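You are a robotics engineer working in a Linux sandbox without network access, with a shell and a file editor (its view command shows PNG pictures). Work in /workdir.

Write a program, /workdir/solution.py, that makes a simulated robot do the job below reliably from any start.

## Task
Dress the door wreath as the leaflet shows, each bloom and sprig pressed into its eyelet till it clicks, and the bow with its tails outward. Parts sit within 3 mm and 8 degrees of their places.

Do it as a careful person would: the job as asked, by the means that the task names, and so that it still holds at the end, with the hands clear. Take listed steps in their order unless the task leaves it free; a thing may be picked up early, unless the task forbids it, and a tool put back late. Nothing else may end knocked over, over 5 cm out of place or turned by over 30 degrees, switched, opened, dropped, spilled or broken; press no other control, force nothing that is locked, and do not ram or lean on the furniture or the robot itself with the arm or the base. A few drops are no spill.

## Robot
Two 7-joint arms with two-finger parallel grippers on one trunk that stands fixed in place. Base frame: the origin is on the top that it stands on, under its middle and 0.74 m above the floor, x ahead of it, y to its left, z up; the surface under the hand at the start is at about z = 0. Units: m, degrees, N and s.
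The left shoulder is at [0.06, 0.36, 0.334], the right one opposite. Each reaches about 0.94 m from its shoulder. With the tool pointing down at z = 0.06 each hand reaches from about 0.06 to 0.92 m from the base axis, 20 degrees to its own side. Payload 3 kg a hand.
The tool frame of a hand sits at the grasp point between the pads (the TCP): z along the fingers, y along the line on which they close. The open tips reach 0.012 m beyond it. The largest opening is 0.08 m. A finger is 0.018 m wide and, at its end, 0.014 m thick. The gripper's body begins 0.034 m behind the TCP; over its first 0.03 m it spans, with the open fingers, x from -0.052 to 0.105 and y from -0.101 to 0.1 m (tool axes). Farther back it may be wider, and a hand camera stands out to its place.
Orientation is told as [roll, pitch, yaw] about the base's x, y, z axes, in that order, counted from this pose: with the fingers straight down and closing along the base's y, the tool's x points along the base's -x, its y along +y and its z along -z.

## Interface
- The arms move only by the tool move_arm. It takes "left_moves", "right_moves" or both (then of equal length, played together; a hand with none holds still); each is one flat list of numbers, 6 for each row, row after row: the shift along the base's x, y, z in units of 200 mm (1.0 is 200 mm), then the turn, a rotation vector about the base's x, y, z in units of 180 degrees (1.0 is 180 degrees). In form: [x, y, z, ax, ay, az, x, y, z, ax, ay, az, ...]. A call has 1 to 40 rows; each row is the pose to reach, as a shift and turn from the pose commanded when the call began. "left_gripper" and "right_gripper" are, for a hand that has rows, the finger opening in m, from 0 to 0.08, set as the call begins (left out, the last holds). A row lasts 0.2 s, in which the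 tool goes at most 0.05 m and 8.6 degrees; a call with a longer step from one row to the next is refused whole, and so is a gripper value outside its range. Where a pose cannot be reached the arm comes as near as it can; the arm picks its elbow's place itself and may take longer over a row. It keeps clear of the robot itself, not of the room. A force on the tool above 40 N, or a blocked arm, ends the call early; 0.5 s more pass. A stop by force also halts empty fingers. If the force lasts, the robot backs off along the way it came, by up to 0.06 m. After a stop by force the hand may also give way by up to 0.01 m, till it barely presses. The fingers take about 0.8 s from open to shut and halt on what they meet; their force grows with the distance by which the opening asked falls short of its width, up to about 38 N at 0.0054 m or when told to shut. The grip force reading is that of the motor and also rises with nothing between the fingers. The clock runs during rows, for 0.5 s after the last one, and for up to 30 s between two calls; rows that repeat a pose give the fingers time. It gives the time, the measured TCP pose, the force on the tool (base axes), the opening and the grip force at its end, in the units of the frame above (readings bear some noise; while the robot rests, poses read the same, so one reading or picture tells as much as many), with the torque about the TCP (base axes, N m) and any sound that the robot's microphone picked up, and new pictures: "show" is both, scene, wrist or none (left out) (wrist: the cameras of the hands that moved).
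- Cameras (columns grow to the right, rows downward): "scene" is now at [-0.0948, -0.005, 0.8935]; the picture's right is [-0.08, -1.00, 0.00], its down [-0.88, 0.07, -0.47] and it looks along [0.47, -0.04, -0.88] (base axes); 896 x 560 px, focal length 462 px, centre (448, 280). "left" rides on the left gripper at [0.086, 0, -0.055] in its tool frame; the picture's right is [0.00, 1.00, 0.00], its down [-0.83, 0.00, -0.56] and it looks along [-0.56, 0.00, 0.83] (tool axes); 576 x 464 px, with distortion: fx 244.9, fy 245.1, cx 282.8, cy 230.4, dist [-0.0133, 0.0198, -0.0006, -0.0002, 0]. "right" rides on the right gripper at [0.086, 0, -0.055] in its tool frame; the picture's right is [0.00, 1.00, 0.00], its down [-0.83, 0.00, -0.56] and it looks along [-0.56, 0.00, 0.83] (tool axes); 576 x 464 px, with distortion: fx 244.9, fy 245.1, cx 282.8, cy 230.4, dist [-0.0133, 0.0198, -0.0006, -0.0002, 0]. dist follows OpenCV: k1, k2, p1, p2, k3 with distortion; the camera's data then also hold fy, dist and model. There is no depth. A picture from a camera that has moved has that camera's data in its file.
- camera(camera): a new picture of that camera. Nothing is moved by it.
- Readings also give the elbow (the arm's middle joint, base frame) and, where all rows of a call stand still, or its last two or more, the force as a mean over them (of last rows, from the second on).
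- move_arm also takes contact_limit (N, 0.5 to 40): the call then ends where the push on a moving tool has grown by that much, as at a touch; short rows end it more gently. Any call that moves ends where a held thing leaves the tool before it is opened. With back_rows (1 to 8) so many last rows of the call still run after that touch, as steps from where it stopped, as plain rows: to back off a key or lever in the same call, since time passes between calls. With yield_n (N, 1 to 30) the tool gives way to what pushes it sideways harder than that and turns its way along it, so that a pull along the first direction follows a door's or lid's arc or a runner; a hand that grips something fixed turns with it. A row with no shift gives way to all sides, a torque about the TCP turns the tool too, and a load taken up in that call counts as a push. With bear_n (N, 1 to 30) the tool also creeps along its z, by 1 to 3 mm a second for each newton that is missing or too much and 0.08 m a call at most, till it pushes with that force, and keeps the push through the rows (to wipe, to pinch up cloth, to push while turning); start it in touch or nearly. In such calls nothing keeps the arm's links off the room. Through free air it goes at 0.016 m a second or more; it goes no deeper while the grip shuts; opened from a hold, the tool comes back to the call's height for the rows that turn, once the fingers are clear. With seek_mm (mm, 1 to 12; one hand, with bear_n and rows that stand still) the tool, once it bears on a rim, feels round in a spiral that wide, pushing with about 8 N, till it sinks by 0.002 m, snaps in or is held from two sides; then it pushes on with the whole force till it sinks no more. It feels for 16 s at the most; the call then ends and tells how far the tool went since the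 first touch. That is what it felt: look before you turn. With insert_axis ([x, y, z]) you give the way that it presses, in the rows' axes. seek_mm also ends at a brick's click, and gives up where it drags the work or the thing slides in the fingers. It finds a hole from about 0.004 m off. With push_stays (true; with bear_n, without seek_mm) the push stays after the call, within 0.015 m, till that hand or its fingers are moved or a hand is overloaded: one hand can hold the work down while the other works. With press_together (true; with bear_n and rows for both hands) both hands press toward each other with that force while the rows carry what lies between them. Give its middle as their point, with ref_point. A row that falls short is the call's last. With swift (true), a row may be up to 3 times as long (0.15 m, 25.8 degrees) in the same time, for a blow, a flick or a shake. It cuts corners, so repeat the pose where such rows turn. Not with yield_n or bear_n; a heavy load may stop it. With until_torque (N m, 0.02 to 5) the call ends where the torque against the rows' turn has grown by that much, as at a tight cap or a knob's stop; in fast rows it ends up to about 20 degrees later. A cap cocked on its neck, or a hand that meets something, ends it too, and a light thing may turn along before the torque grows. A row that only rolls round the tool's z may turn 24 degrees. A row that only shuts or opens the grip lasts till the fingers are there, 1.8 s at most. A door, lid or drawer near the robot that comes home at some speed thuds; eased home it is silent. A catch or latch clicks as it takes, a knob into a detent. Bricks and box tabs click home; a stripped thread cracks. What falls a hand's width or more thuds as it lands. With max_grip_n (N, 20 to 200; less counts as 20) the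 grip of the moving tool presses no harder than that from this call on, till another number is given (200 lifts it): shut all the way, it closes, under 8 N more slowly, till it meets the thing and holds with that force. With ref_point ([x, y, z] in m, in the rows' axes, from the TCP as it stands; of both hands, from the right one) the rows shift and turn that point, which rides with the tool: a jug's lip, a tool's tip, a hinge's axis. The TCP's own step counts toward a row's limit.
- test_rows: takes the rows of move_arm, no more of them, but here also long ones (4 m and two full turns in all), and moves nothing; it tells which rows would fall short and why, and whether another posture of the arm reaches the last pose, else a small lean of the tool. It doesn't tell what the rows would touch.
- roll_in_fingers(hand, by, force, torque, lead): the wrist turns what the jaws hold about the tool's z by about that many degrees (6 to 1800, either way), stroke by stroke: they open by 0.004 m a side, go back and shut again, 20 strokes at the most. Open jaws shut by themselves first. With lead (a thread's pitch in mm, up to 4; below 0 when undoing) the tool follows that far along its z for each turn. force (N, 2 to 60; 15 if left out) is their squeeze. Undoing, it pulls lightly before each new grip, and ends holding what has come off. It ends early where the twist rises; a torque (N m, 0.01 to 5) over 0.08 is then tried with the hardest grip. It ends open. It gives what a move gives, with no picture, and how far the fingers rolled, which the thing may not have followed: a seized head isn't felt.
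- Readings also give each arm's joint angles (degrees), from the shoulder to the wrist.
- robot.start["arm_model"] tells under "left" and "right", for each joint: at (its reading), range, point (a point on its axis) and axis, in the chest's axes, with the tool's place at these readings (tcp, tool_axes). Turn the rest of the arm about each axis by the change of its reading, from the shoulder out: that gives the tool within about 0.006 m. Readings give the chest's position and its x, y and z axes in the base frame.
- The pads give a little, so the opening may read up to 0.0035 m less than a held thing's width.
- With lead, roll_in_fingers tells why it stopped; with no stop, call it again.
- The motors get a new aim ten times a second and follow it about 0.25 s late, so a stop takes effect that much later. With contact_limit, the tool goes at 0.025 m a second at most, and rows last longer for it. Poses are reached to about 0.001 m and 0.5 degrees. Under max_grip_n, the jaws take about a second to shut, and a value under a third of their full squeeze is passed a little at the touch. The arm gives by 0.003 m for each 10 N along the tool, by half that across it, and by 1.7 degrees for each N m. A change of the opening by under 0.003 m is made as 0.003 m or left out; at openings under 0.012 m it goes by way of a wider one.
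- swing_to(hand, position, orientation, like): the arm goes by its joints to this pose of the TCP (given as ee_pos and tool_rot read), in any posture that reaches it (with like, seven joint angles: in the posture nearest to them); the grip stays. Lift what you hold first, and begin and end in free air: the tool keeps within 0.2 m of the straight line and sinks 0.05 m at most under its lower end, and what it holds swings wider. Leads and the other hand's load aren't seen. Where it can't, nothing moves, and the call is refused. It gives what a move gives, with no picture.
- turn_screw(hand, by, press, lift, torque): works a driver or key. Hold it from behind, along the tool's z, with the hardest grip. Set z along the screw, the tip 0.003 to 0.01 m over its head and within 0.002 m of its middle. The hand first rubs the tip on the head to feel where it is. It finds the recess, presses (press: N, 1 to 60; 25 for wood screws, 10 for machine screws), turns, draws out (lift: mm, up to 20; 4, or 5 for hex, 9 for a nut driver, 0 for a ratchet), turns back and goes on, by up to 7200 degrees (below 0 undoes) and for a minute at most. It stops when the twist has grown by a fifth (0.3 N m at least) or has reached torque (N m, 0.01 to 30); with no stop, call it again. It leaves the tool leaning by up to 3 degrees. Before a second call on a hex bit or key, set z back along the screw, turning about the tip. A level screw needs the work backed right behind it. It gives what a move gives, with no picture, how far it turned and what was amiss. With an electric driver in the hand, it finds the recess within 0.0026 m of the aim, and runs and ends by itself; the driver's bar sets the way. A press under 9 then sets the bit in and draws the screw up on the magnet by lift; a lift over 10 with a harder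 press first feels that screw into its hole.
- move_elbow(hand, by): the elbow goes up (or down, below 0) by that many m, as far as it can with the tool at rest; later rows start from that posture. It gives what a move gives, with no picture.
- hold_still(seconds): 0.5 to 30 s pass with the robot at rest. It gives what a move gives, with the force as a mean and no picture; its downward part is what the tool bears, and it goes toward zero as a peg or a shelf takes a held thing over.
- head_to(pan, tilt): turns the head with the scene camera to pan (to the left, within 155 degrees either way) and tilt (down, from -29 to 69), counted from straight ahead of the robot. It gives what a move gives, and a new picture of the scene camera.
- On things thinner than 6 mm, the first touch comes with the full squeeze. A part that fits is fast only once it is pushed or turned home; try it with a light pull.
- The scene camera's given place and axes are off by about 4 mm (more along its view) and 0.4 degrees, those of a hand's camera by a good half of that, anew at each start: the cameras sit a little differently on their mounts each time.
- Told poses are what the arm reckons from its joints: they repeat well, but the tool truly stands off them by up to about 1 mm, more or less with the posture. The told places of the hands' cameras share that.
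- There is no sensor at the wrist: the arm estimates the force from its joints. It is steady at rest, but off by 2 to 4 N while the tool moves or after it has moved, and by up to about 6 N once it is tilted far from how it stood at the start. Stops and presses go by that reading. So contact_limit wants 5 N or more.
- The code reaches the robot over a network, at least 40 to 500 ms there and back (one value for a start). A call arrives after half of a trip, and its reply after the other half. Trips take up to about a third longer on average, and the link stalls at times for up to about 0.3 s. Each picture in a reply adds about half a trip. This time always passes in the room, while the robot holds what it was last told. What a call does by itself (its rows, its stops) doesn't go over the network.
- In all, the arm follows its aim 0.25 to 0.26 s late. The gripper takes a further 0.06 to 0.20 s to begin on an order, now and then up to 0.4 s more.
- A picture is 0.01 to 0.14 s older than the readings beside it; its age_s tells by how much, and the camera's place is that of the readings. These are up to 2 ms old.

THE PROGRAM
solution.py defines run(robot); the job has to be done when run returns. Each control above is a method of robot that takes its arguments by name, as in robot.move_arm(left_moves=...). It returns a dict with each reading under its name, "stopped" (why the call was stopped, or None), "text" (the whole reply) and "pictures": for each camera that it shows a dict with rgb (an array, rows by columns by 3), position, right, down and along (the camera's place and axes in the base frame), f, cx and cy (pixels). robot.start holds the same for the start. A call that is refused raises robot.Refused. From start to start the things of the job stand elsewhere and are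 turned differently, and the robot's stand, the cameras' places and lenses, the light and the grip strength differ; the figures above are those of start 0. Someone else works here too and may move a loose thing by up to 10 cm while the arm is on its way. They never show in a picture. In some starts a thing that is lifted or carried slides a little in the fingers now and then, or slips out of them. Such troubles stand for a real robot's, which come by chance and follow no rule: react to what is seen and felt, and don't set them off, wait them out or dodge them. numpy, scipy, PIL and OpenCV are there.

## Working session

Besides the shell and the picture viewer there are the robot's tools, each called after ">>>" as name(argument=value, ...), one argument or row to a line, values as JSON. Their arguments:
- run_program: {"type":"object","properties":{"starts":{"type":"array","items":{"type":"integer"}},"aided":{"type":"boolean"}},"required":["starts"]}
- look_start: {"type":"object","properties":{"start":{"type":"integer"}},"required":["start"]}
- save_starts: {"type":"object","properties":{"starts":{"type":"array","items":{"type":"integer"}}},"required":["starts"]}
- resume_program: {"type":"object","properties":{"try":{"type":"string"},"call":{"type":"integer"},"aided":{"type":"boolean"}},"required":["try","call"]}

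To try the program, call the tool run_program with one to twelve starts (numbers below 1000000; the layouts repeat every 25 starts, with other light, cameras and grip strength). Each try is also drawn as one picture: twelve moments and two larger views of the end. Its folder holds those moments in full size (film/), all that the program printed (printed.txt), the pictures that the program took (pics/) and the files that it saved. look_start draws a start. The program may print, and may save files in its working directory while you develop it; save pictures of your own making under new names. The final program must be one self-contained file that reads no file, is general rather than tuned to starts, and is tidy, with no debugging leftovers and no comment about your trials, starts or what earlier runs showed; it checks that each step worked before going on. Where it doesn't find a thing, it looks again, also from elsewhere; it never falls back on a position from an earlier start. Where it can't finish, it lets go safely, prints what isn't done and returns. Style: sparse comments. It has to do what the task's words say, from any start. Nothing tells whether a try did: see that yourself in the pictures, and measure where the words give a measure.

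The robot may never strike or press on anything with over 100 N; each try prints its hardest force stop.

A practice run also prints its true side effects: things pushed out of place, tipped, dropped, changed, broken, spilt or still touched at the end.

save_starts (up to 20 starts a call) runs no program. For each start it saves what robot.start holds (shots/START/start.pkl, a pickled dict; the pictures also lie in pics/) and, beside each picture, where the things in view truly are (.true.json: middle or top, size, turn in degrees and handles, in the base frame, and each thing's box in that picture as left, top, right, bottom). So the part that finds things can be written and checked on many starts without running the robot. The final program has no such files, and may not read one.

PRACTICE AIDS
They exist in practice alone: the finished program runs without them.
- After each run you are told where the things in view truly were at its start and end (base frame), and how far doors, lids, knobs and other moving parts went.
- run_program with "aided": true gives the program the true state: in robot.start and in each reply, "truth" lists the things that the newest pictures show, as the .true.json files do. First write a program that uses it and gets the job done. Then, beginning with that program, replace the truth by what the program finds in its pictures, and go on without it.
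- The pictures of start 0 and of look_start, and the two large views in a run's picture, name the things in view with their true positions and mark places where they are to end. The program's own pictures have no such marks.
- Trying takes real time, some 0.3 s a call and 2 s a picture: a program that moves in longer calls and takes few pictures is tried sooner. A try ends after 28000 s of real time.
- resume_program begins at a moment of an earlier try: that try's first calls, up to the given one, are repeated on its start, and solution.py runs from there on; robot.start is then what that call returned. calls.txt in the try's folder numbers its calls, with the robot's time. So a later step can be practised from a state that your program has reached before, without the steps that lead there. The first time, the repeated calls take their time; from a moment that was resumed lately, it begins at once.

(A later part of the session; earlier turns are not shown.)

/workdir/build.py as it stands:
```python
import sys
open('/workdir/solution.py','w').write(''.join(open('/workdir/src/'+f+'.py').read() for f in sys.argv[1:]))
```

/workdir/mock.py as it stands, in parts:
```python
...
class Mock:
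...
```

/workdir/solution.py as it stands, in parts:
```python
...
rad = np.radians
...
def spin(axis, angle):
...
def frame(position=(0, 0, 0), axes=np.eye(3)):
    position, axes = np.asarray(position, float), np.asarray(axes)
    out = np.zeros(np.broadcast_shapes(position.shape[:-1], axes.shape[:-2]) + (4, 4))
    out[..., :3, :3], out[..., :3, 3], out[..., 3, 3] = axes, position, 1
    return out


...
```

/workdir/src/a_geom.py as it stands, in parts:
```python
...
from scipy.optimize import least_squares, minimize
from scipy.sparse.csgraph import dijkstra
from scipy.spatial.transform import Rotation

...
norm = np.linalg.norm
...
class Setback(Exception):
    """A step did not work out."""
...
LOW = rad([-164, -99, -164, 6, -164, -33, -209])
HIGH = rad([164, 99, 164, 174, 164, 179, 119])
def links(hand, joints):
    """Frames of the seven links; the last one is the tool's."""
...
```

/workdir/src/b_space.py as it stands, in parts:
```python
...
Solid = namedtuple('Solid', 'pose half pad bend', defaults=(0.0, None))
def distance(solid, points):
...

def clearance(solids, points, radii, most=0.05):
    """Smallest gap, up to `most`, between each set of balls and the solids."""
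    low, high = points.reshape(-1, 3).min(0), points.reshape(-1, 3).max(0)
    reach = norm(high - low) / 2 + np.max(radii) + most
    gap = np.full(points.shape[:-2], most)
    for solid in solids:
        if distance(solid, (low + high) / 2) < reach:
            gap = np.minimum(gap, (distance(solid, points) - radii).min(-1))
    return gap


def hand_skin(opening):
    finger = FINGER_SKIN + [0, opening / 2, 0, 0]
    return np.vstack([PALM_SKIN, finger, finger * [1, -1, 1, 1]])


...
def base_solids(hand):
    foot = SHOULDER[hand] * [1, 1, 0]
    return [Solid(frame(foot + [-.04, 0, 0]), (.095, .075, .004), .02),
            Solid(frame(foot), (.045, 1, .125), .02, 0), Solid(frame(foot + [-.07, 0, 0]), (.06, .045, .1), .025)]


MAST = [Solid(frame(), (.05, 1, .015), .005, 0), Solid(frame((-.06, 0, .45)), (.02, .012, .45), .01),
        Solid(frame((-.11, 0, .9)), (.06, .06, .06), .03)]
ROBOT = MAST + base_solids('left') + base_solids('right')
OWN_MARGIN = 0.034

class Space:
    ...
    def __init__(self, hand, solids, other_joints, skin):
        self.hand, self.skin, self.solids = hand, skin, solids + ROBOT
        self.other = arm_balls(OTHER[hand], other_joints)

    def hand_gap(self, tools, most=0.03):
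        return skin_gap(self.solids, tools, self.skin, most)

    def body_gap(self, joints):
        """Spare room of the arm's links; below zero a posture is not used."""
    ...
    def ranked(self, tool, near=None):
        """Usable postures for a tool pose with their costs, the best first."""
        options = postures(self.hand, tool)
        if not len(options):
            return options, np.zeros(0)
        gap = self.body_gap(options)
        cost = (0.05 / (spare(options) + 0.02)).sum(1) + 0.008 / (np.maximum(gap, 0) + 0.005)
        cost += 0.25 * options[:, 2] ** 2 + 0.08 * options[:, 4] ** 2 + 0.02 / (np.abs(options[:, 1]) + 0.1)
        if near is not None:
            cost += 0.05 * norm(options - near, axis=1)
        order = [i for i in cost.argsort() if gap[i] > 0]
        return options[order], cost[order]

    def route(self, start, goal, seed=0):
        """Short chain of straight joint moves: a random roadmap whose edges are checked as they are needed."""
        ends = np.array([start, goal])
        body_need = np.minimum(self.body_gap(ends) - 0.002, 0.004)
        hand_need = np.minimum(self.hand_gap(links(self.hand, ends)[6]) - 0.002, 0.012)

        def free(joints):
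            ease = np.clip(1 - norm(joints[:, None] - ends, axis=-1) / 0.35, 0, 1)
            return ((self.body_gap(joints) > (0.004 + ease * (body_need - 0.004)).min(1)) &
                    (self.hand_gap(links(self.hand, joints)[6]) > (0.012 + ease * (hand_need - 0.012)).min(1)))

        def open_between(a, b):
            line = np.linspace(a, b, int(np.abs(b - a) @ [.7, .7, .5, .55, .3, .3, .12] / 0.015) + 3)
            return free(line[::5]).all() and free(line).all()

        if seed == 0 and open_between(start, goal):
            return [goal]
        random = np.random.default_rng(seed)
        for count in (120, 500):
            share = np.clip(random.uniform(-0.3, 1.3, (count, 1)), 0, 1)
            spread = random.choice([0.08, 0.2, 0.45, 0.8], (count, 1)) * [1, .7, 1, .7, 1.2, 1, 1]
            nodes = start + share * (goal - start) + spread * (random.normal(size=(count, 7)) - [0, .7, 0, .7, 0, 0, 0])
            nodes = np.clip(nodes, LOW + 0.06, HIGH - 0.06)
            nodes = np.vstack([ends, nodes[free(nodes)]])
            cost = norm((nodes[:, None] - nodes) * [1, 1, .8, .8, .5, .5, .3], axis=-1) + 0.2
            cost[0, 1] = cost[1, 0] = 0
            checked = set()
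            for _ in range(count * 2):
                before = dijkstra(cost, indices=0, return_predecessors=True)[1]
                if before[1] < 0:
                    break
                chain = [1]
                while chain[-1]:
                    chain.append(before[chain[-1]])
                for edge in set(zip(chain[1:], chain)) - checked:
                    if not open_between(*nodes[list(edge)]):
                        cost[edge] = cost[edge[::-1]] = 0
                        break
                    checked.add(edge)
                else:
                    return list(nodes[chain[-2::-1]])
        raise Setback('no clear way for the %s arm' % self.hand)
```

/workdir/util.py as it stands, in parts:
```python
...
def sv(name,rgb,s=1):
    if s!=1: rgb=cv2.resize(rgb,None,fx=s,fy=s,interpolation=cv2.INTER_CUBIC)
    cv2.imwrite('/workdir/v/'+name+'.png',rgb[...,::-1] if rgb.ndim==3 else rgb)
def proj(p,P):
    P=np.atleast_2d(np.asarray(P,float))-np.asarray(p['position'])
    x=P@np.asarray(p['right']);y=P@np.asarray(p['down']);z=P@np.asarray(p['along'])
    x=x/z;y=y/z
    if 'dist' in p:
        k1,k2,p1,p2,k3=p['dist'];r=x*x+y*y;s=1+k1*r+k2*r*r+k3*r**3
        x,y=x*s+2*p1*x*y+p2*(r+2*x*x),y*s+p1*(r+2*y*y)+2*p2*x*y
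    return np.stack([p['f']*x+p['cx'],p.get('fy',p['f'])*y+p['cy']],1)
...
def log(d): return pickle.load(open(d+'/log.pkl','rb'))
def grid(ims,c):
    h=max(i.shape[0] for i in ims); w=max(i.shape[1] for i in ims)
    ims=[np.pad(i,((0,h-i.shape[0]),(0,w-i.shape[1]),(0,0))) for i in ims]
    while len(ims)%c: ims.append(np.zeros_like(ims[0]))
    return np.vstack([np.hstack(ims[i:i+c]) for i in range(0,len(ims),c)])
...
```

>>> run_program(
  starts=[0,3,4,5,6,11],
  aided=true,
)

```text
start 0: the program ran to its end; ended at 103 s after 36 calls; force stops 0; side effects: none; picture: runs/016_start0/film.png
truly, at the start (base frame, m): wreath ring middle [0.337, 0.011, 0.01], turned -91.0 degrees; leaf sprig middle [0.342, 0.468, 0.018], turned -111.0 degrees; wreath rose middle [0.259, -0.181, 0.027], turned -90.0 degrees; pompom flower middle [0.33, -0.325, 0.025], turned -90.0 degrees; wreath rose middle [0.259, 0.227, 0.027], turned -90.0 degrees; leaf sprig middle [0.403, 0.299, 0.025], turned -90.0 degrees; wreath rose middle [0.33, -0.253, 0.027], turned -90.0 degrees; pompom flower middle [0.259, 0.299, 0.025], turned -90.0 degrees; wreath rose middle [0.403, 0.371, 0.027], turned -90.0 degrees; leaf sprig middle [0.264, -0.423, 0.018], turned -143.0 degrees; wreath rose middle [0.161, 0.269, 0.021], turned 74.0 degrees; pompom flower middle [0.331, 0.227, 0.025], turned -90.0 degrees; wreath rose middle [0.186, -0.301, 0.021], turned 152.0 degrees; leaf sprig middle [0.402, -0.254, 0.025], turned -90.0 degrees; wreath rose middle [0.331, 0.299, 0.027], turned -90.0 degrees; pompom flower middle [0.176, -0.225, 0.019], turned 13.0 degrees
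truly, at the end (base frame, m): wreath ring middle [0.337, 0.011, 0.01], turned -91.0 degrees; leaf sprig middle [0.342, 0.468, 0.018], turned -111.0 degrees; wreath rose middle [0.259, -0.181, 0.027], turned -90.0 degrees; pompom flower middle [0.33, -0.325, 0.025], turned -90.0 degrees; wreath rose middle [0.259, 0.227, 0.027], turned -90.0 degrees; leaf sprig middle [0.403, 0.299, 0.025], turned -90.0 degrees; wreath rose middle [0.33, -0.253, 0.027], turned -90.0 degrees; pompom flower middle [0.259, 0.299, 0.025], turned -90.0 degrees; leaf sprig middle [0.264, -0.423, 0.018], turned -143.0 degrees; wreath rose middle [0.161, 0.269, 0.021], turned 74.0 degrees; pompom flower middle [0.331, 0.227, 0.025], turned -90.0 degrees; wreath rose middle [0.186, -0.301, 0.021], turned 152.0 degrees; leaf sprig middle [0.402, -0.254, 0.025], turned -90.0 degrees; wreath rose middle [0.331, 0.299, 0.027], turned -90.0 degrees; pompom flower middle [0.176, -0.225, 0.019], turned 13.0 degrees; wreath rose middle [0.403, -0.182, 0.027], turned -90.0 degrees
no clear way for the right arm
no clear way for the right arm

start 3: the program ran to its end; ended at 68 s after 23 calls; force stops 0; side effects: none; picture: runs/016_start3/film.png
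truly, at the start (base frame, m): wreath ring middle [0.34, -0.082, 0.01], turned -95.0 degrees; leaf sprig middle [0.329, 0.272, 0.025], turned -90.0 degrees; wreath rose middle [0.262, -0.285, 0.027], turned -92.0 degrees; pompom flower middle [0.328, -0.432, 0.025], turned -92.0 degrees; wreath rose middle [0.257, 0.128, 0.027], turned -90.0 degrees; leaf sprig middle [0.401, 0.2, 0.025], turned -90.0 degrees; wreath rose middle [0.331, -0.36, 0.027], turned -92.0 degrees; pompom flower middle [0.105, 0.223, 0.019], turned 51.0 degrees; wreath rose middle [0.401, 0.272, 0.027], turned -90.0 degrees; leaf sprig middle [0.334, -0.288, 0.025], turned -92.0 degrees; wreath rose middle [0.257, 0.272, 0.027], turned -90.0 degrees; pompom flower middle [0.329, 0.128, 0.025], turned -90.0 degrees; leaf sprig middle [0.403, -0.363, 0.025], turned -92.0 degrees; wreath rose middle [0.329, 0.2, 0.027], turned -90.0 degrees; pompom flower middle [0.259, -0.357, 0.025], turned -92.0 degrees; wreath rose middle [0.406, -0.291, 0.027], turned -92.0 degrees
truly, at the end (base frame, m): wreath ring middle [0.34, -0.082, 0.01], turned -95.0 degrees; leaf sprig middle [0.329, 0.272, 0.025], turned -90.0 degrees; wreath rose middle [0.262, -0.285, 0.027], turned -92.0 degrees; pompom flower middle [0.328, -0.432, 0.025], turned -92.0 degrees; wreath rose middle [0.257, 0.128, 0.027], turned -90.0 degrees; leaf sprig middle [0.401, 0.2, 0.025], turned -90.0 degrees; wreath rose middle [0.331, -0.36, 0.027], turned -92.0 degrees; pompom flower middle [0.105, 0.223, 0.019], turned 51.0 degrees; wreath rose middle [0.401, 0.272, 0.027], turned -90.0 degrees; leaf sprig middle [0.334, -0.288, 0.025], turned -92.0 degrees; wreath rose middle [0.257, 0.272, 0.027], turned -90.0 degrees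; pompom flower middle [0.329, 0.128, 0.025], turned -90.0 degrees; wreath rose middle [0.207, -0.429, 0.021], turned 97.0 degrees; leaf sprig middle [0.403, -0.363, 0.025], turned -92.0 degrees; wreath rose middle [0.329, 0.2, 0.027], turned -90.0 degrees; pompom flower middle [0.259, -0.357, 0.025], turned -92.0 degrees
no clear way for the left arm
no clear way for the left arm
   #20 posture off [ 17. -10.  36. 118.   1.  92.  -9.] [ 4.  0. -4.  0. -1. -0.  1.]

start 4: the program ran to its end; ended at 78 s after 28 calls; force stops 0; side effects: none; picture: runs/016_start4/film.png
truly, at the start (base frame, m): wreath ring middle [0.31, 0.03, 0.01], turned 88.0 degrees; leaf sprig middle [0.329, 0.372, 0.025], turned -90.0 degrees; wreath rose middle [0.264, -0.175, 0.027], turned -92.0 degrees; pompom flower middle [0.332, -0.321, 0.025], turned -92.0 degrees; wreath rose middle [0.257, 0.228, 0.027], turned -90.0 degrees; leaf sprig middle [0.401, 0.3, 0.025], turned -90.0 degrees; wreath rose middle [0.334, -0.249, 0.027], turned -92.0 degrees; pompom flower middle [0.199, 0.304, 0.014], turned 100.0 degrees; wreath rose middle [0.401, 0.372, 0.027], turned -90.0 degrees; leaf sprig middle [0.336, -0.177, 0.025], turned -92.0 degrees; wreath rose middle [0.257, 0.372, 0.027], turned -90.0 degrees; pompom flower middle [0.329, 0.228, 0.025], turned -90.0 degrees; wreath rose middle [0.184, -0.278, 0.021], turned 26.0 degrees; leaf sprig middle [0.406, -0.251, 0.025], turned -92.0 degrees; wreath rose middle [0.329, 0.3, 0.027], turned -90.0 degrees; pompom flower middle [0.193, -0.202, 0.019], turned -123.0 degrees
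truly, at the end (base frame, m): wreath ring middle [0.31, 0.03, 0.01], turned 88.0 degrees; wreath rose middle [0.264, -0.175, 0.027], turned -92.0 degrees; pompom flower middle [0.332, -0.321, 0.025], turned -92.0 degrees; wreath rose middle [0.257, 0.228, 0.027], turned -90.0 degrees; leaf sprig middle [0.401, 0.3, 0.025], turned -90.0 degrees; wreath rose middle [0.334, -0.249, 0.027], turned -92.0 degrees; pompom flower middle [0.199, 0.304, 0.014], turned 100.0 degrees; leaf sprig middle [0.336, -0.177, 0.025], turned -92.0 degrees; wreath rose middle [0.257, 0.372, 0.027], turned -90.0 degrees; pompom flower middle [0.329, 0.228, 0.025], turned -90.0 degrees; wreath rose middle [0.184, -0.278, 0.021], turned 26.0 degrees; leaf sprig middle [0.406, -0.251, 0.025], turned -92.0 degrees; wreath rose middle [0.329, 0.3, 0.027], turned -90.0 degrees; pompom flower middle [0.193, -0.202, 0.019], turned -123.0 degrees; wreath rose middle [0.408, -0.179, 0.027], turned -92.0 degrees; wreath bow middle [0.517, 0.304, 0.021], turned -34.0 degrees
no clear way for the right arm
no clear way for the right arm
no clear way for the right arm

start 5: the program ran to its end; ended at 93 s after 45 calls; force stops 0; side effects: none; picture: runs/016_start5/film.png
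truly, at the start (base frame, m): wreath ring middle [0.309, -0.23, 0.01], turned -92.0 degrees; leaf sprig middle [0.279, 0.127, 0.025], turned -88.0 degrees; pompom flower middle [0.282, -0.585, 0.025], turned -89.0 degrees; wreath rose middle [0.212, -0.019, 0.027], turned -88.0 degrees; leaf sprig middle [0.416, -0.055, 0.013], turned 158.0 degrees; wreath rose middle [0.28, -0.513, 0.027], turned -89.0 degrees; pompom flower middle [0.061, 0.07, 0.019], turned -105.0 degrees; wreath rose middle [0.351, 0.13, 0.027], turned -88.0 degrees; leaf sprig middle [0.344, -0.637, 0.013], turned 174.0 degrees; wreath rose middle [0.207, 0.125, 0.027], turned -88.0 degrees; pompom flower middle [0.284, -0.017, 0.025], turned -88.0 degrees; leaf sprig middle [0.352, -0.512, 0.025], turned -89.0 degrees; wreath rose middle [0.282, 0.055, 0.027], turned -88.0 degrees; wreath rose middle [0.35, -0.44, 0.027], turned -89.0 degrees; wreath bow middle [0.416, 0.06, 0.021], turned -88.0 degrees; door wreath leaflet middle [0.586, -0.174, 0.133], turned -91.0 degrees
truly, at the end (base frame, m): wreath ring middle [0.309, -0.23, 0.01], turned -92.0 degrees; leaf sprig middle [0.279, 0.127, 0.025], turned -88.0 degrees; wreath rose middle [0.206, -0.443, 0.027], turned -89.0 degrees; pompom flower middle [0.282, -0.585, 0.025], turned -89.0 degrees; wreath rose middle [0.212, -0.019, 0.027], turned -88.0 degrees; leaf sprig middle [0.416, -0.055, 0.013], turned 158.0 degrees; wreath rose middle [0.28, -0.513, 0.027], turned -89.0 degrees; pompom flower middle [0.061, 0.07, 0.019], turned -105.0 degrees; wreath rose middle [0.351, 0.13, 0.027], turned -88.0 degrees; leaf sprig middle [0.344, -0.637, 0.013], turned 174.0 degrees; wreath rose middle [0.207, 0.125, 0.027], turned -88.0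 degrees; pompom flower middle [0.284, -0.017, 0.025], turned -88.0 degrees; wreath rose middle [0.134, -0.568, 0.021], turned 2.0 degrees; leaf sprig middle [0.352, -0.512, 0.025], turned -89.0 degrees; wreath rose middle [0.282, 0.055, 0.027], turned -88.0 degrees; pompom flower middle [0.128, -0.49, 0.019], turned 87.0 degrees
   #20 posture off [  47.    1.    9.  154.   -1.   25. -153.] [-12.   0.  11.   0.  -1.  -0.   1.]
   #22 posture off [ 26.   1.  30. 155.  -1.  24. -63.] [ 10.  -0. -10.   0.   0.  -0.  -0.]
   #24 posture off [ 67.   0. -10. 155.   0.  24.  27.] [-30.  -0.  30.  -0.  -1.  -0.   0.]
   #26 posture off [ 37.   3.  -0. 159. -30.   3.  36.] [-8.  0.  8. -0. -3. -0.  2.]
   #29 posture off [  32.    6.  -62.  150. -156.  -30.  -10.] [-6. -1.  7. -0. -2.  0.  3.]
   #40 posture off [-15.   1. -29. 157.   2.  21.  45.] [-16.  -0.  16.  -0.  -1.  -0.   1.]

start 6: the program ran to its end; ended at 64 s after 30 calls; force stops 0; side effects: none; picture: runs/016_start6/film.png
truly, at the start (base frame, m): wreath ring middle [0.356, -0.176, 0.01], turned -97.0 degrees; leaf sprig middle [0.329, 0.172, 0.025], turned -90.0 degrees; wreath rose middle [0.271, -0.381, 0.027], turned -93.0 degrees; pompom flower middle [0.336, -0.528, 0.025], turned -93.0 degrees; wreath rose middle [0.257, 0.028, 0.027], turned -90.0 degrees; leaf sprig middle [0.401, 0.1, 0.025], turned -90.0 degrees; wreath rose middle [0.339, -0.457, 0.027], turned -93.0 degrees; pompom flower middle [0.089, 0.059, 0.019], turned -118.0 degrees; wreath rose middle [0.401, 0.172, 0.027], turned -90.0 degrees; leaf sprig middle [0.343, -0.385, 0.025], turned -93.0 degrees; wreath rose middle [0.208, 0.169, 0.021], turned -179.0 degrees; pompom flower middle [0.329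, 0.028, 0.025], turned -90.0 degrees; leaf sprig middle [0.411, -0.46, 0.025], turned -93.0 degrees; wreath rose middle [0.329, 0.1, 0.027], turned -90.0 degrees; wreath rose middle [0.415, -0.388, 0.027], turned -93.0 degrees; wreath bow middle [0.519, 0.162, 0.02], turned -116.0 degrees
truly, at the end (base frame, m): wreath ring middle [0.356, -0.176, 0.01], turned -97.0 degrees; leaf sprig middle [0.329, 0.172, 0.025], turned -90.0 degrees; wreath rose middle [0.271, -0.381, 0.027], turned -93.0 degrees; pompom flower middle [0.336, -0.528, 0.025], turned -93.0 degrees; wreath rose middle [0.257, 0.028, 0.027], turned -90.0 degrees; leaf sprig middle [0.401, 0.1, 0.025], turned -90.0 degrees; wreath rose middle [0.339, -0.457, 0.027], turned -93.0 degrees; pompom flower middle [0.089, 0.059, 0.019], turned -118.0 degrees; wreath rose middle [0.401, 0.172, 0.027], turned -90.0 degrees; leaf sprig middle [0.343, -0.385, 0.025], turned -93.0 degrees; wreath rose middle [0.208, 0.169, 0.021], turned -179.0 degrees; pompom flower middle [0.329, 0.028, 0.025], turned -90.0 degrees; wreath rose middle [0.194, -0.523, 0.021], turned 110.0 degrees; leaf sprig middle [0.411, -0.46, 0.025], turned -93.0 degrees; wreath rose middle [0.329, 0.1, 0.027], turned -90.0 degrees; pompom flower middle [0.173, -0.456, 0.019], turned 147.0 degrees

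start 11: the program ran to its end; ended at 97 s after 33 calls; force stops 0; side effects: none; picture: runs/016_start11/film.png
truly, at the start (base frame, m): wreath ring middle [0.326, -0.225, 0.01], turned -90.0 degrees; leaf sprig middle [0.279, 0.122, 0.025], turned -90.0 degrees; pompom flower middle [0.291, -0.58, 0.025], turned -88.0 degrees; wreath rose middle [0.207, -0.022, 0.027], turned -90.0 degrees; leaf sprig middle [0.215, 0.22, 0.018], turned -169.0 degrees; wreath rose middle [0.288, -0.508, 0.027], turned -88.0 degrees; pompom flower middle [0.089, 0.046, 0.019], turned 176.0 degrees; wreath rose middle [0.351, 0.122, 0.027], turned -90.0 degrees; leaf sprig middle [0.286, -0.436, 0.025], turned -88.0 degrees; wreath rose middle [0.089, 0.12, 0.021], turned -150.0 degrees; pompom flower middle [0.279, -0.022, 0.025], turned -90.0 degrees; leaf sprig middle [0.36, -0.506, 0.025], turned -88.0 degrees; wreath rose middle [0.279, 0.05, 0.027], turned -90.0 degrees; wreath rose middle [0.358, -0.434, 0.027], turned -88.0 degrees; wreath bow middle [0.481, 0.108, 0.024], turned -57.0 degrees; bloom and sprig board middle [0.324, -0.507, 0.009], turned -88.0 degrees
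truly, at the end (base frame, m): wreath ring middle [0.326, -0.225, 0.01], turned -90.0 degrees; leaf sprig middle [0.279, 0.122, 0.025], turned -90.0 degrees; wreath rose middle [0.214, -0.439, 0.027], turned -88.0 degrees; pompom flower middle [0.291, -0.58, 0.025], turned -88.0 degrees; wreath rose middle [0.207, -0.022, 0.027], turned -90.0 degrees; leaf sprig middle [0.215, 0.22, 0.018], turned -169.0 degrees; wreath rose middle [0.288, -0.508, 0.027], turned -88.0 degrees; pompom flower middle [0.089, 0.046, 0.019], turned 176.0 degrees; wreath rose middle [0.351, 0.122, 0.027], turned -90.0 degrees; leaf sprig middle [0.286, -0.436, 0.025], turned -88.0 degrees; wreath rose middle [0.089, 0.12, 0.021], turned -150.0 degrees; pompom flower middle [0.279, -0.022, 0.025], turned -90.0 degrees; wreath rose middle [0.139, -0.571, 0.021], turned -142.0 degrees; leaf sprig middle [0.36, -0.506, 0.025], turned -88.0 degrees; wreath rose middle [0.279, 0.05, 0.027], turned -90.0 degrees; pompom flower middle [0.148, -0.498, 0.019], turned -122.0 degrees
no clear way for the right arm
no clear way for the right arm
no clear way for the right arm
```

```bash
cd /workdir && cat > t.py <<'E'
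from util import *
L=log('runs/016_start11')
o=L[0][1];s=L[1][1]
a=o['pictures']['scene']['rgb']
m=[x for t,x in L if t=='mast'][0]['pictures']['left']['rgb']
r=lambda im,f:cv2.resize(im,None,fx=f,fy=f,interpolation=cv2.INTER_AREA)
sv('a',grid([grid([a,r(m,.8)],2)[:, :1357],grid([s['pictures']['left']['rgb'],s['pictures']['right']['rgb']],2)],1))
E
python t.py
```

```text
(no output)
```

View /workdir/v/a.png

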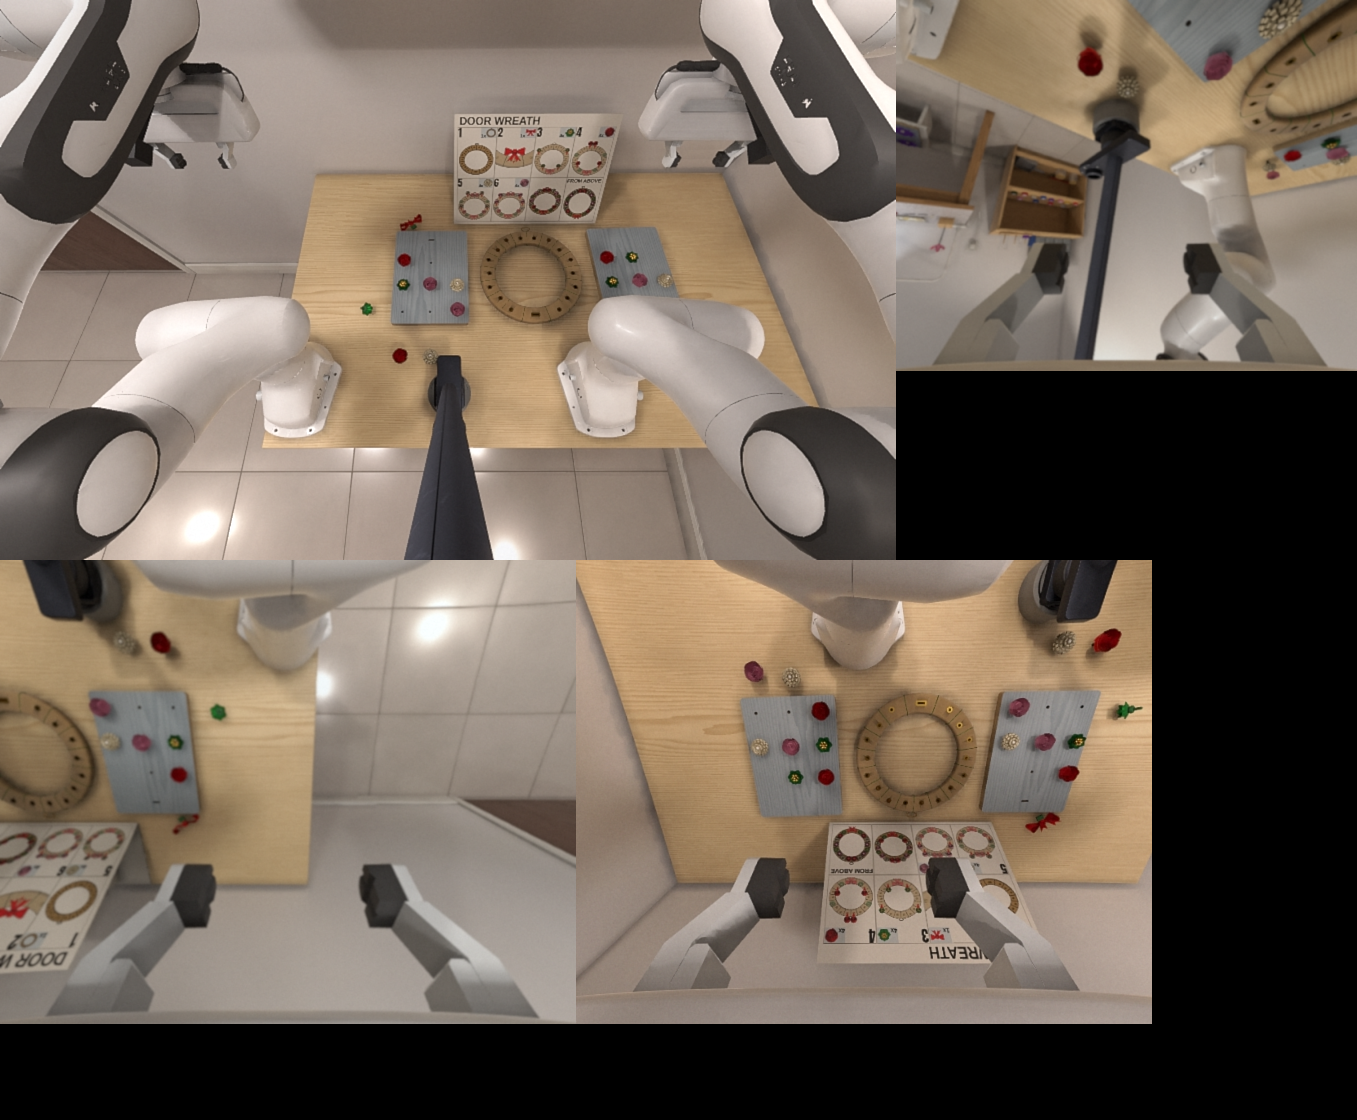

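```bash
cd /workdir && cat > t.py <<'E'
from util import *
L=log('runs/016_start11')
P={'s':L[0][1]['pictures']['scene'],'r':L[1][1]['pictures']['right'],'l':L[1][1]['pictures']['left'],'m':[x for t,x in L if t=='mast'][0]['pictures']['left']}
def ray(p,u):
    d=np.array(p['along'])+np.array(p['right'])*(u[0]-p['cx'])/p['f']+np.array(p['down'])*(u[1]-p['cy'])/p['f'];return np.array(p['position']),d/np.linalg.norm(d)
def tri(obs):
    A=np.zeros((3,3));b=np.zeros(3)
    for k,u in obs:
        c,d=ray(P[k],u);M=np.eye(3)-np.outer(d,d);A+=M;b+=M@c
    return np.linalg.solve(A,b)
print(tri([('s',(448,356)),('r',(500,60)),('l',(64,57))]))
ims=[]
for k,(x0,y0) in (('m',(190,60)),('r',(400,0)),('l',(0,0))):
    p=P[k];im=cv2.resize(p['rgb'][y0:y0+220,x0:x0+176],None,fx=2.4,fy=2.4,interpolation=cv2.INTER_CUBIC)
    def line(pts,c): cv2.polylines(im,[((proj(p,pts)-[x0,y0])*2.4).astype(np.int32)],True,c,1)
    a=np.linspace(0,6.28,30)
    for z in (0,0.06): line(np.c_[.05*np.cos(a),.05*np.sin(a),a*0+z],(255,0,0))
    line([[.06,.028,.1],[.06,-.028,.1],[-.09,-.028,.1],[-.09,.028,.1]],(0,255,0))
    line([[0,0,.1],[-.15,0,.9]],(255,255,0))
    ims.append(im)
sv('a',grid(ims,3))
E
python t.py
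```

```text
[ 0.07103946 -0.0001986   0.1055039 ]
```

View /workdir/v/a.png

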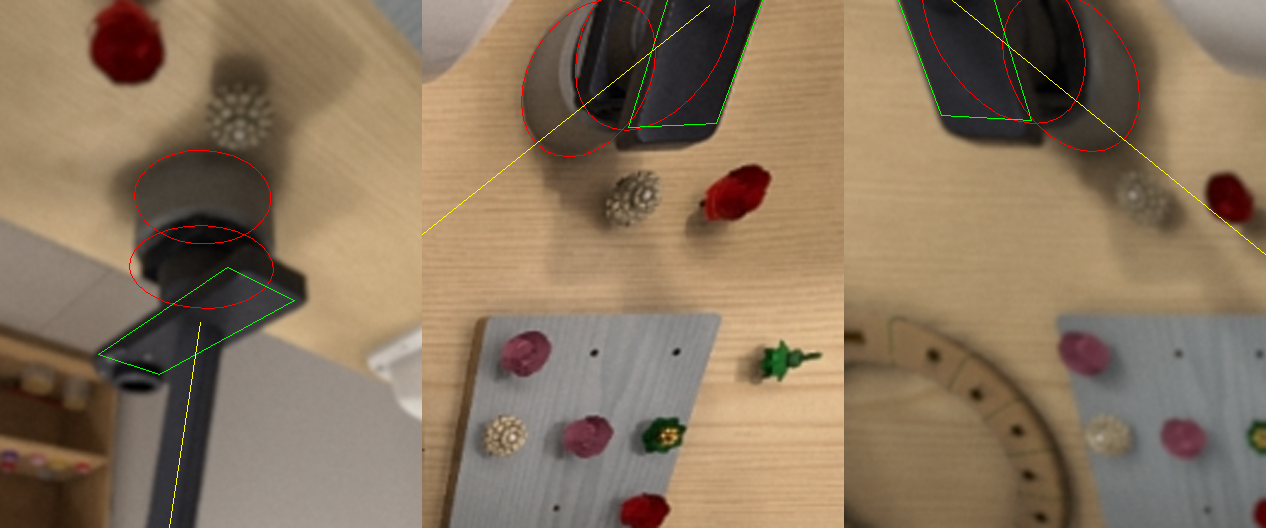

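```bash
cd /workdir && python - <<'E'
s=open('src/b_space.py').read()
a=s.index("MAST = [");b=s.index("OWN_MARGIN =")
s=s[:a]+'''MAST = [Solid(frame(), (.048, 1, .085), .005, 0), Solid(frame((-.01, 0, .095)), (.08, .028, .011), .005),
        Solid(frame((-.075, 0, .5), spin(1, rad(-10.6))), (.016, .016, .41), .008),
        Solid(frame((-.12, 0, .93)), (.06, .06, .05), .03)]
ROBOT = [Solid(frame((-.06, 0, .45)), (.02, .012, .45), .01)] + base_solids('left') + base_solids('right')
'''+s[b:]
s=s.replace("solids + ROBOT","solids + MAST + ROBOT")
open('src/b_space.py','w').write(s)
E
python build.py a_geom b_space c_arms x_log x_exp; cat > t.py <<'E'
import runpy,sys,time,os,numpy as np
from mock import Mock
os.chdir('/tmp');G=runpy.run_path('/workdir/solution.py')
Sp=G['Space'];old=Sp.route
def route(self,a,b,seed=0):
    t=time.time()
    try: r=old(self,a,b,seed); print('ok',len(r),round(time.time()-t,2),np.round(np.degrees(b))); return r
    except Exception as x: print('FAIL',round(time.time()-t,2),np.round(np.degrees(a)),np.round(np.degrees(b)),self.body_gap(np.array([a,b])),self.hand_gap(G['links'](self.hand,np.array([a,b]))[6])); raise
Sp.route=route
G['run'](Mock(G,0))
E
python t.py
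```

```text
ok 1 0.01 [ -5. -51.   3. 134.   1. 112.  -3.]
ok 1 0.01 [ -5. -51.   3. 134.   1. 112.  -3.]
FAIL 12.4 [ -5. -51.   3. 134.   1. 112.  -3.] [ 57.  64.  22.  55. -18.  50. -15.] [0.062  0.0279] [0.03 0.03]
no clear way for the right arm
FAIL 14.33 [ -5. -51.   3. 134.   1. 112.  -3.] [  53.   68.   32.   52.  -28.   47. -192.] [0.062  0.0345] [0.03 0.03]
no clear way for the right arm
ok 1 0.0 [ -5. -51.   3. 134.   1. 112.  -3.]
ok 1 0.02 [  16.  -16.  -46.  172.  -31.   23. -180.]
ok 1 0.01 [  8.  -8.   2. 166.   1.  22. -51.]
ok 1 0.0 [  5.  -8.   6. 166.   2.  22.  39.]
ok 2 0.09 [-10. -15.  20. 170.  62.  23.  72.]
ok 3 3.08 [ 58.  22.  12. 123.  -7.  36.  15.]
ok 1 0.0 [ 56.  22.  13. 122.  -8.  36. -75.]
ok 1 0.01 [  51.   24.   18.  121.  -12.   37. -162.]
ok 2 0.06 [ 59.  63.  19.  53.  -2.  63. -81.]
ok 1 0.01 [65. 62.  9. 53. 14. 63. 93.]
ok 2 1.04 [ -5. -51.   3. 134.   1. 112.  -3.]
ok 1 0.03 [-80. -39.  64. 171.  52.  64.  -6.]
ok 1 0.03 [ -5. -51.   3. 134.   1. 112.  -3.]
ok 1 0.01 [  26.  -52.    6.  168.   38.   80. -123.]
```

```bash
cd /workdir && python - <<'E'
s=open('src/b_space.py').read()
a=s.index("def clearance");b=s.index("def hand_skin")
s=s[:a]+'''def clearance(solids, points, radii, most):
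    """Smallest gap, up to `most`, between each set of balls and the solids."""
    sets = points.reshape((-1,) + points.shape[-2:])
    middles = (sets.min(1) + sets.max(1)) / 2
    reach = (norm(sets - middles[:, None], axis=-1) + radii).max(1)
    gap = np.full(len(sets), most)
    for solid in solids:
        near = distance(solid, middles) - reach < gap
        if near.any():
            gap[near] = np.minimum(gap[near], (distance(solid, sets[near]) - radii).min(1))
    return gap.reshape(points.shape[:-2])


'''+s[b:]
a=s.index("    def route(")
s=s[:a]+'''    def route(self, start, goal, seed=0):
        """Chain of straight joint moves, from two random trees that grow toward each other."""
        ends = np.array([start, goal])
        body_need = np.minimum(self.body_gap(ends) - 0.002, 0.004) - 0.004
        hand_need = np.minimum(self.hand_gap(links(self.hand, ends)[6]) - 0.002, 0.012) - 0.012
        weights = np.array([.7, .7, .5, .55, .3, .3, .12])
        random = np.random.default_rng(seed)

        def advance(a, b):
            line = np.linspace(a, b, int(np.abs(b - a) @ weights / 0.018) + 3)
            ease = np.clip(1 - norm(line[:, None] - ends, axis=-1) / 0.35, 0, 1)
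            free = ((self.body_gap(line) > 0.004 + (ease * body_need).min(1)) &
                    (self.hand_gap(links(self.hand, line)[6], 0.013) > 0.012 + (ease * hand_need).min(1)))
            return (b, True) if free.all() else (line[int(free.argmin() * 0.7)], False)

        def grow(tree, toward):
            branch = min(tree, key=lambda chain: norm((chain[-1] - toward) * weights))
            reached, arrived = advance(branch[-1], toward)
            tree.append(branch + [reached])
            return arrived

        if seed == 0 and advance(start, goal)[1]:
            return [goal]
        trees = [[start]], [[goal]]
        for i in range(400):
            share = np.clip(random.uniform() + random.normal(0, 0.4, 7), 0, 1)
            noise = random.choice([0.1, 0.3, 0.7]) * (random.normal(size=7) - [0, .6, 0, .4, 0, 0, 0])
            grow(trees[i % 2], np.clip(start + share * (goal - start) + noise, LOW + 0.05, HIGH - 0.05))
            if grow(trees[1 - i % 2], trees[i % 2][-1][-1]):
                break
        else:
            raise Setback('no clear way for the %s arm' % self.hand)
        chain = trees[0][-1] + trees[1][-1][-2::-1]
        for _ in range(4):
            for i in range(len(chain) - 2, 0, -1):
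                before, after = chain[i - 1], chain[i + 1]
                if len(chain) > 3 - (seed == 0) and advance(before, after)[1]:
                    del chain[i]
                    continue
                middle = np.clip(chain[i], np.minimum(before, after), np.maximum(before, after))
                for pull in (middle, (before + after) / 2) if seed == 0 else ():
                    nearer = chain[i] + 0.4 * (pull - chain[i])
                    if advance(before, nearer)[1] and advance(nearer, after)[1]:
                        chain[i] = nearer
        return chain[1:]
'''
s=s.replace("0.02 / (np.abs(options[:, 1]) + 0.1)","0.03 / (np.abs(options[:, 1]) + 0.05)")
open('src/b_space.py','w').write(s)
s=open('src/a_geom.py').read().replace("from scipy.sparse.csgraph import dijkstra\n","");open('src/a_geom.py','w').write(s)
E
python build.py a_geom b_space c_arms x_log x_exp; time python t.py
```

```text
ok 1 0.0 [ -5. -51.   3. 134.   1. 112.  -3.]
ok 1 0.0 [ -5. -51.   3. 134.   1. 112.  -3.]
ok 5 1.57 [ 57.  64.  22.  55. -18.  50. -15.]
ok 1 0.01 [  53.   68.   32.   52.  -28.   47. -192.]
ok 6 1.49 [ -5. -51.   3. 134.   1. 112.  -3.]
ok 1 0.01 [-85. -49.  84. 168.  74.  51. -69.]
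ok 1 0.01 [ -3.  -8.  14. 166.   5.  22. -54.]
ok 1 0.0 [  5.  -8.   6. 166.   2.  22.  39.]
ok 2 0.12 [ -5. -51.   3. 134.   1. 112.  -3.]
ok 2 0.22 [  64.   37.    1.   99.  -24.   29. -126.]
ok 3 0.37 [ -5. -51.   3. 134.   1. 112.  -3.]
ok 2 0.19 [ 57.  22.  12. 123.  -8.  36. -15.]
ok 1 0.0 [  50.   24.   19.  121.  -13.   37. -102.]
ok 1 0.0 [  40.   26.   30.  120.  -21.   39. -186.]
ok 1 0.01 [ 59.  63.  19.  53.  -2.  63. -81.]
ok 1 0.0 [65. 62.  9. 53. 14. 63. 93.]
ok 4 0.52 [ -5. -51.   3. 134.   1. 112.  -3.]
ok 1 0.01 [-87. -50.  73. 169.  60.  73. -12.]
ok 1 0.01 [ -5. -51.   3. 134.   1. 112.  -3.]
ok 1 0.01 [  26.  -52.    6.  168.   38.   80. -123.]
real	0m5.726s
user	0m5.704s
sys	0m0.181s
```

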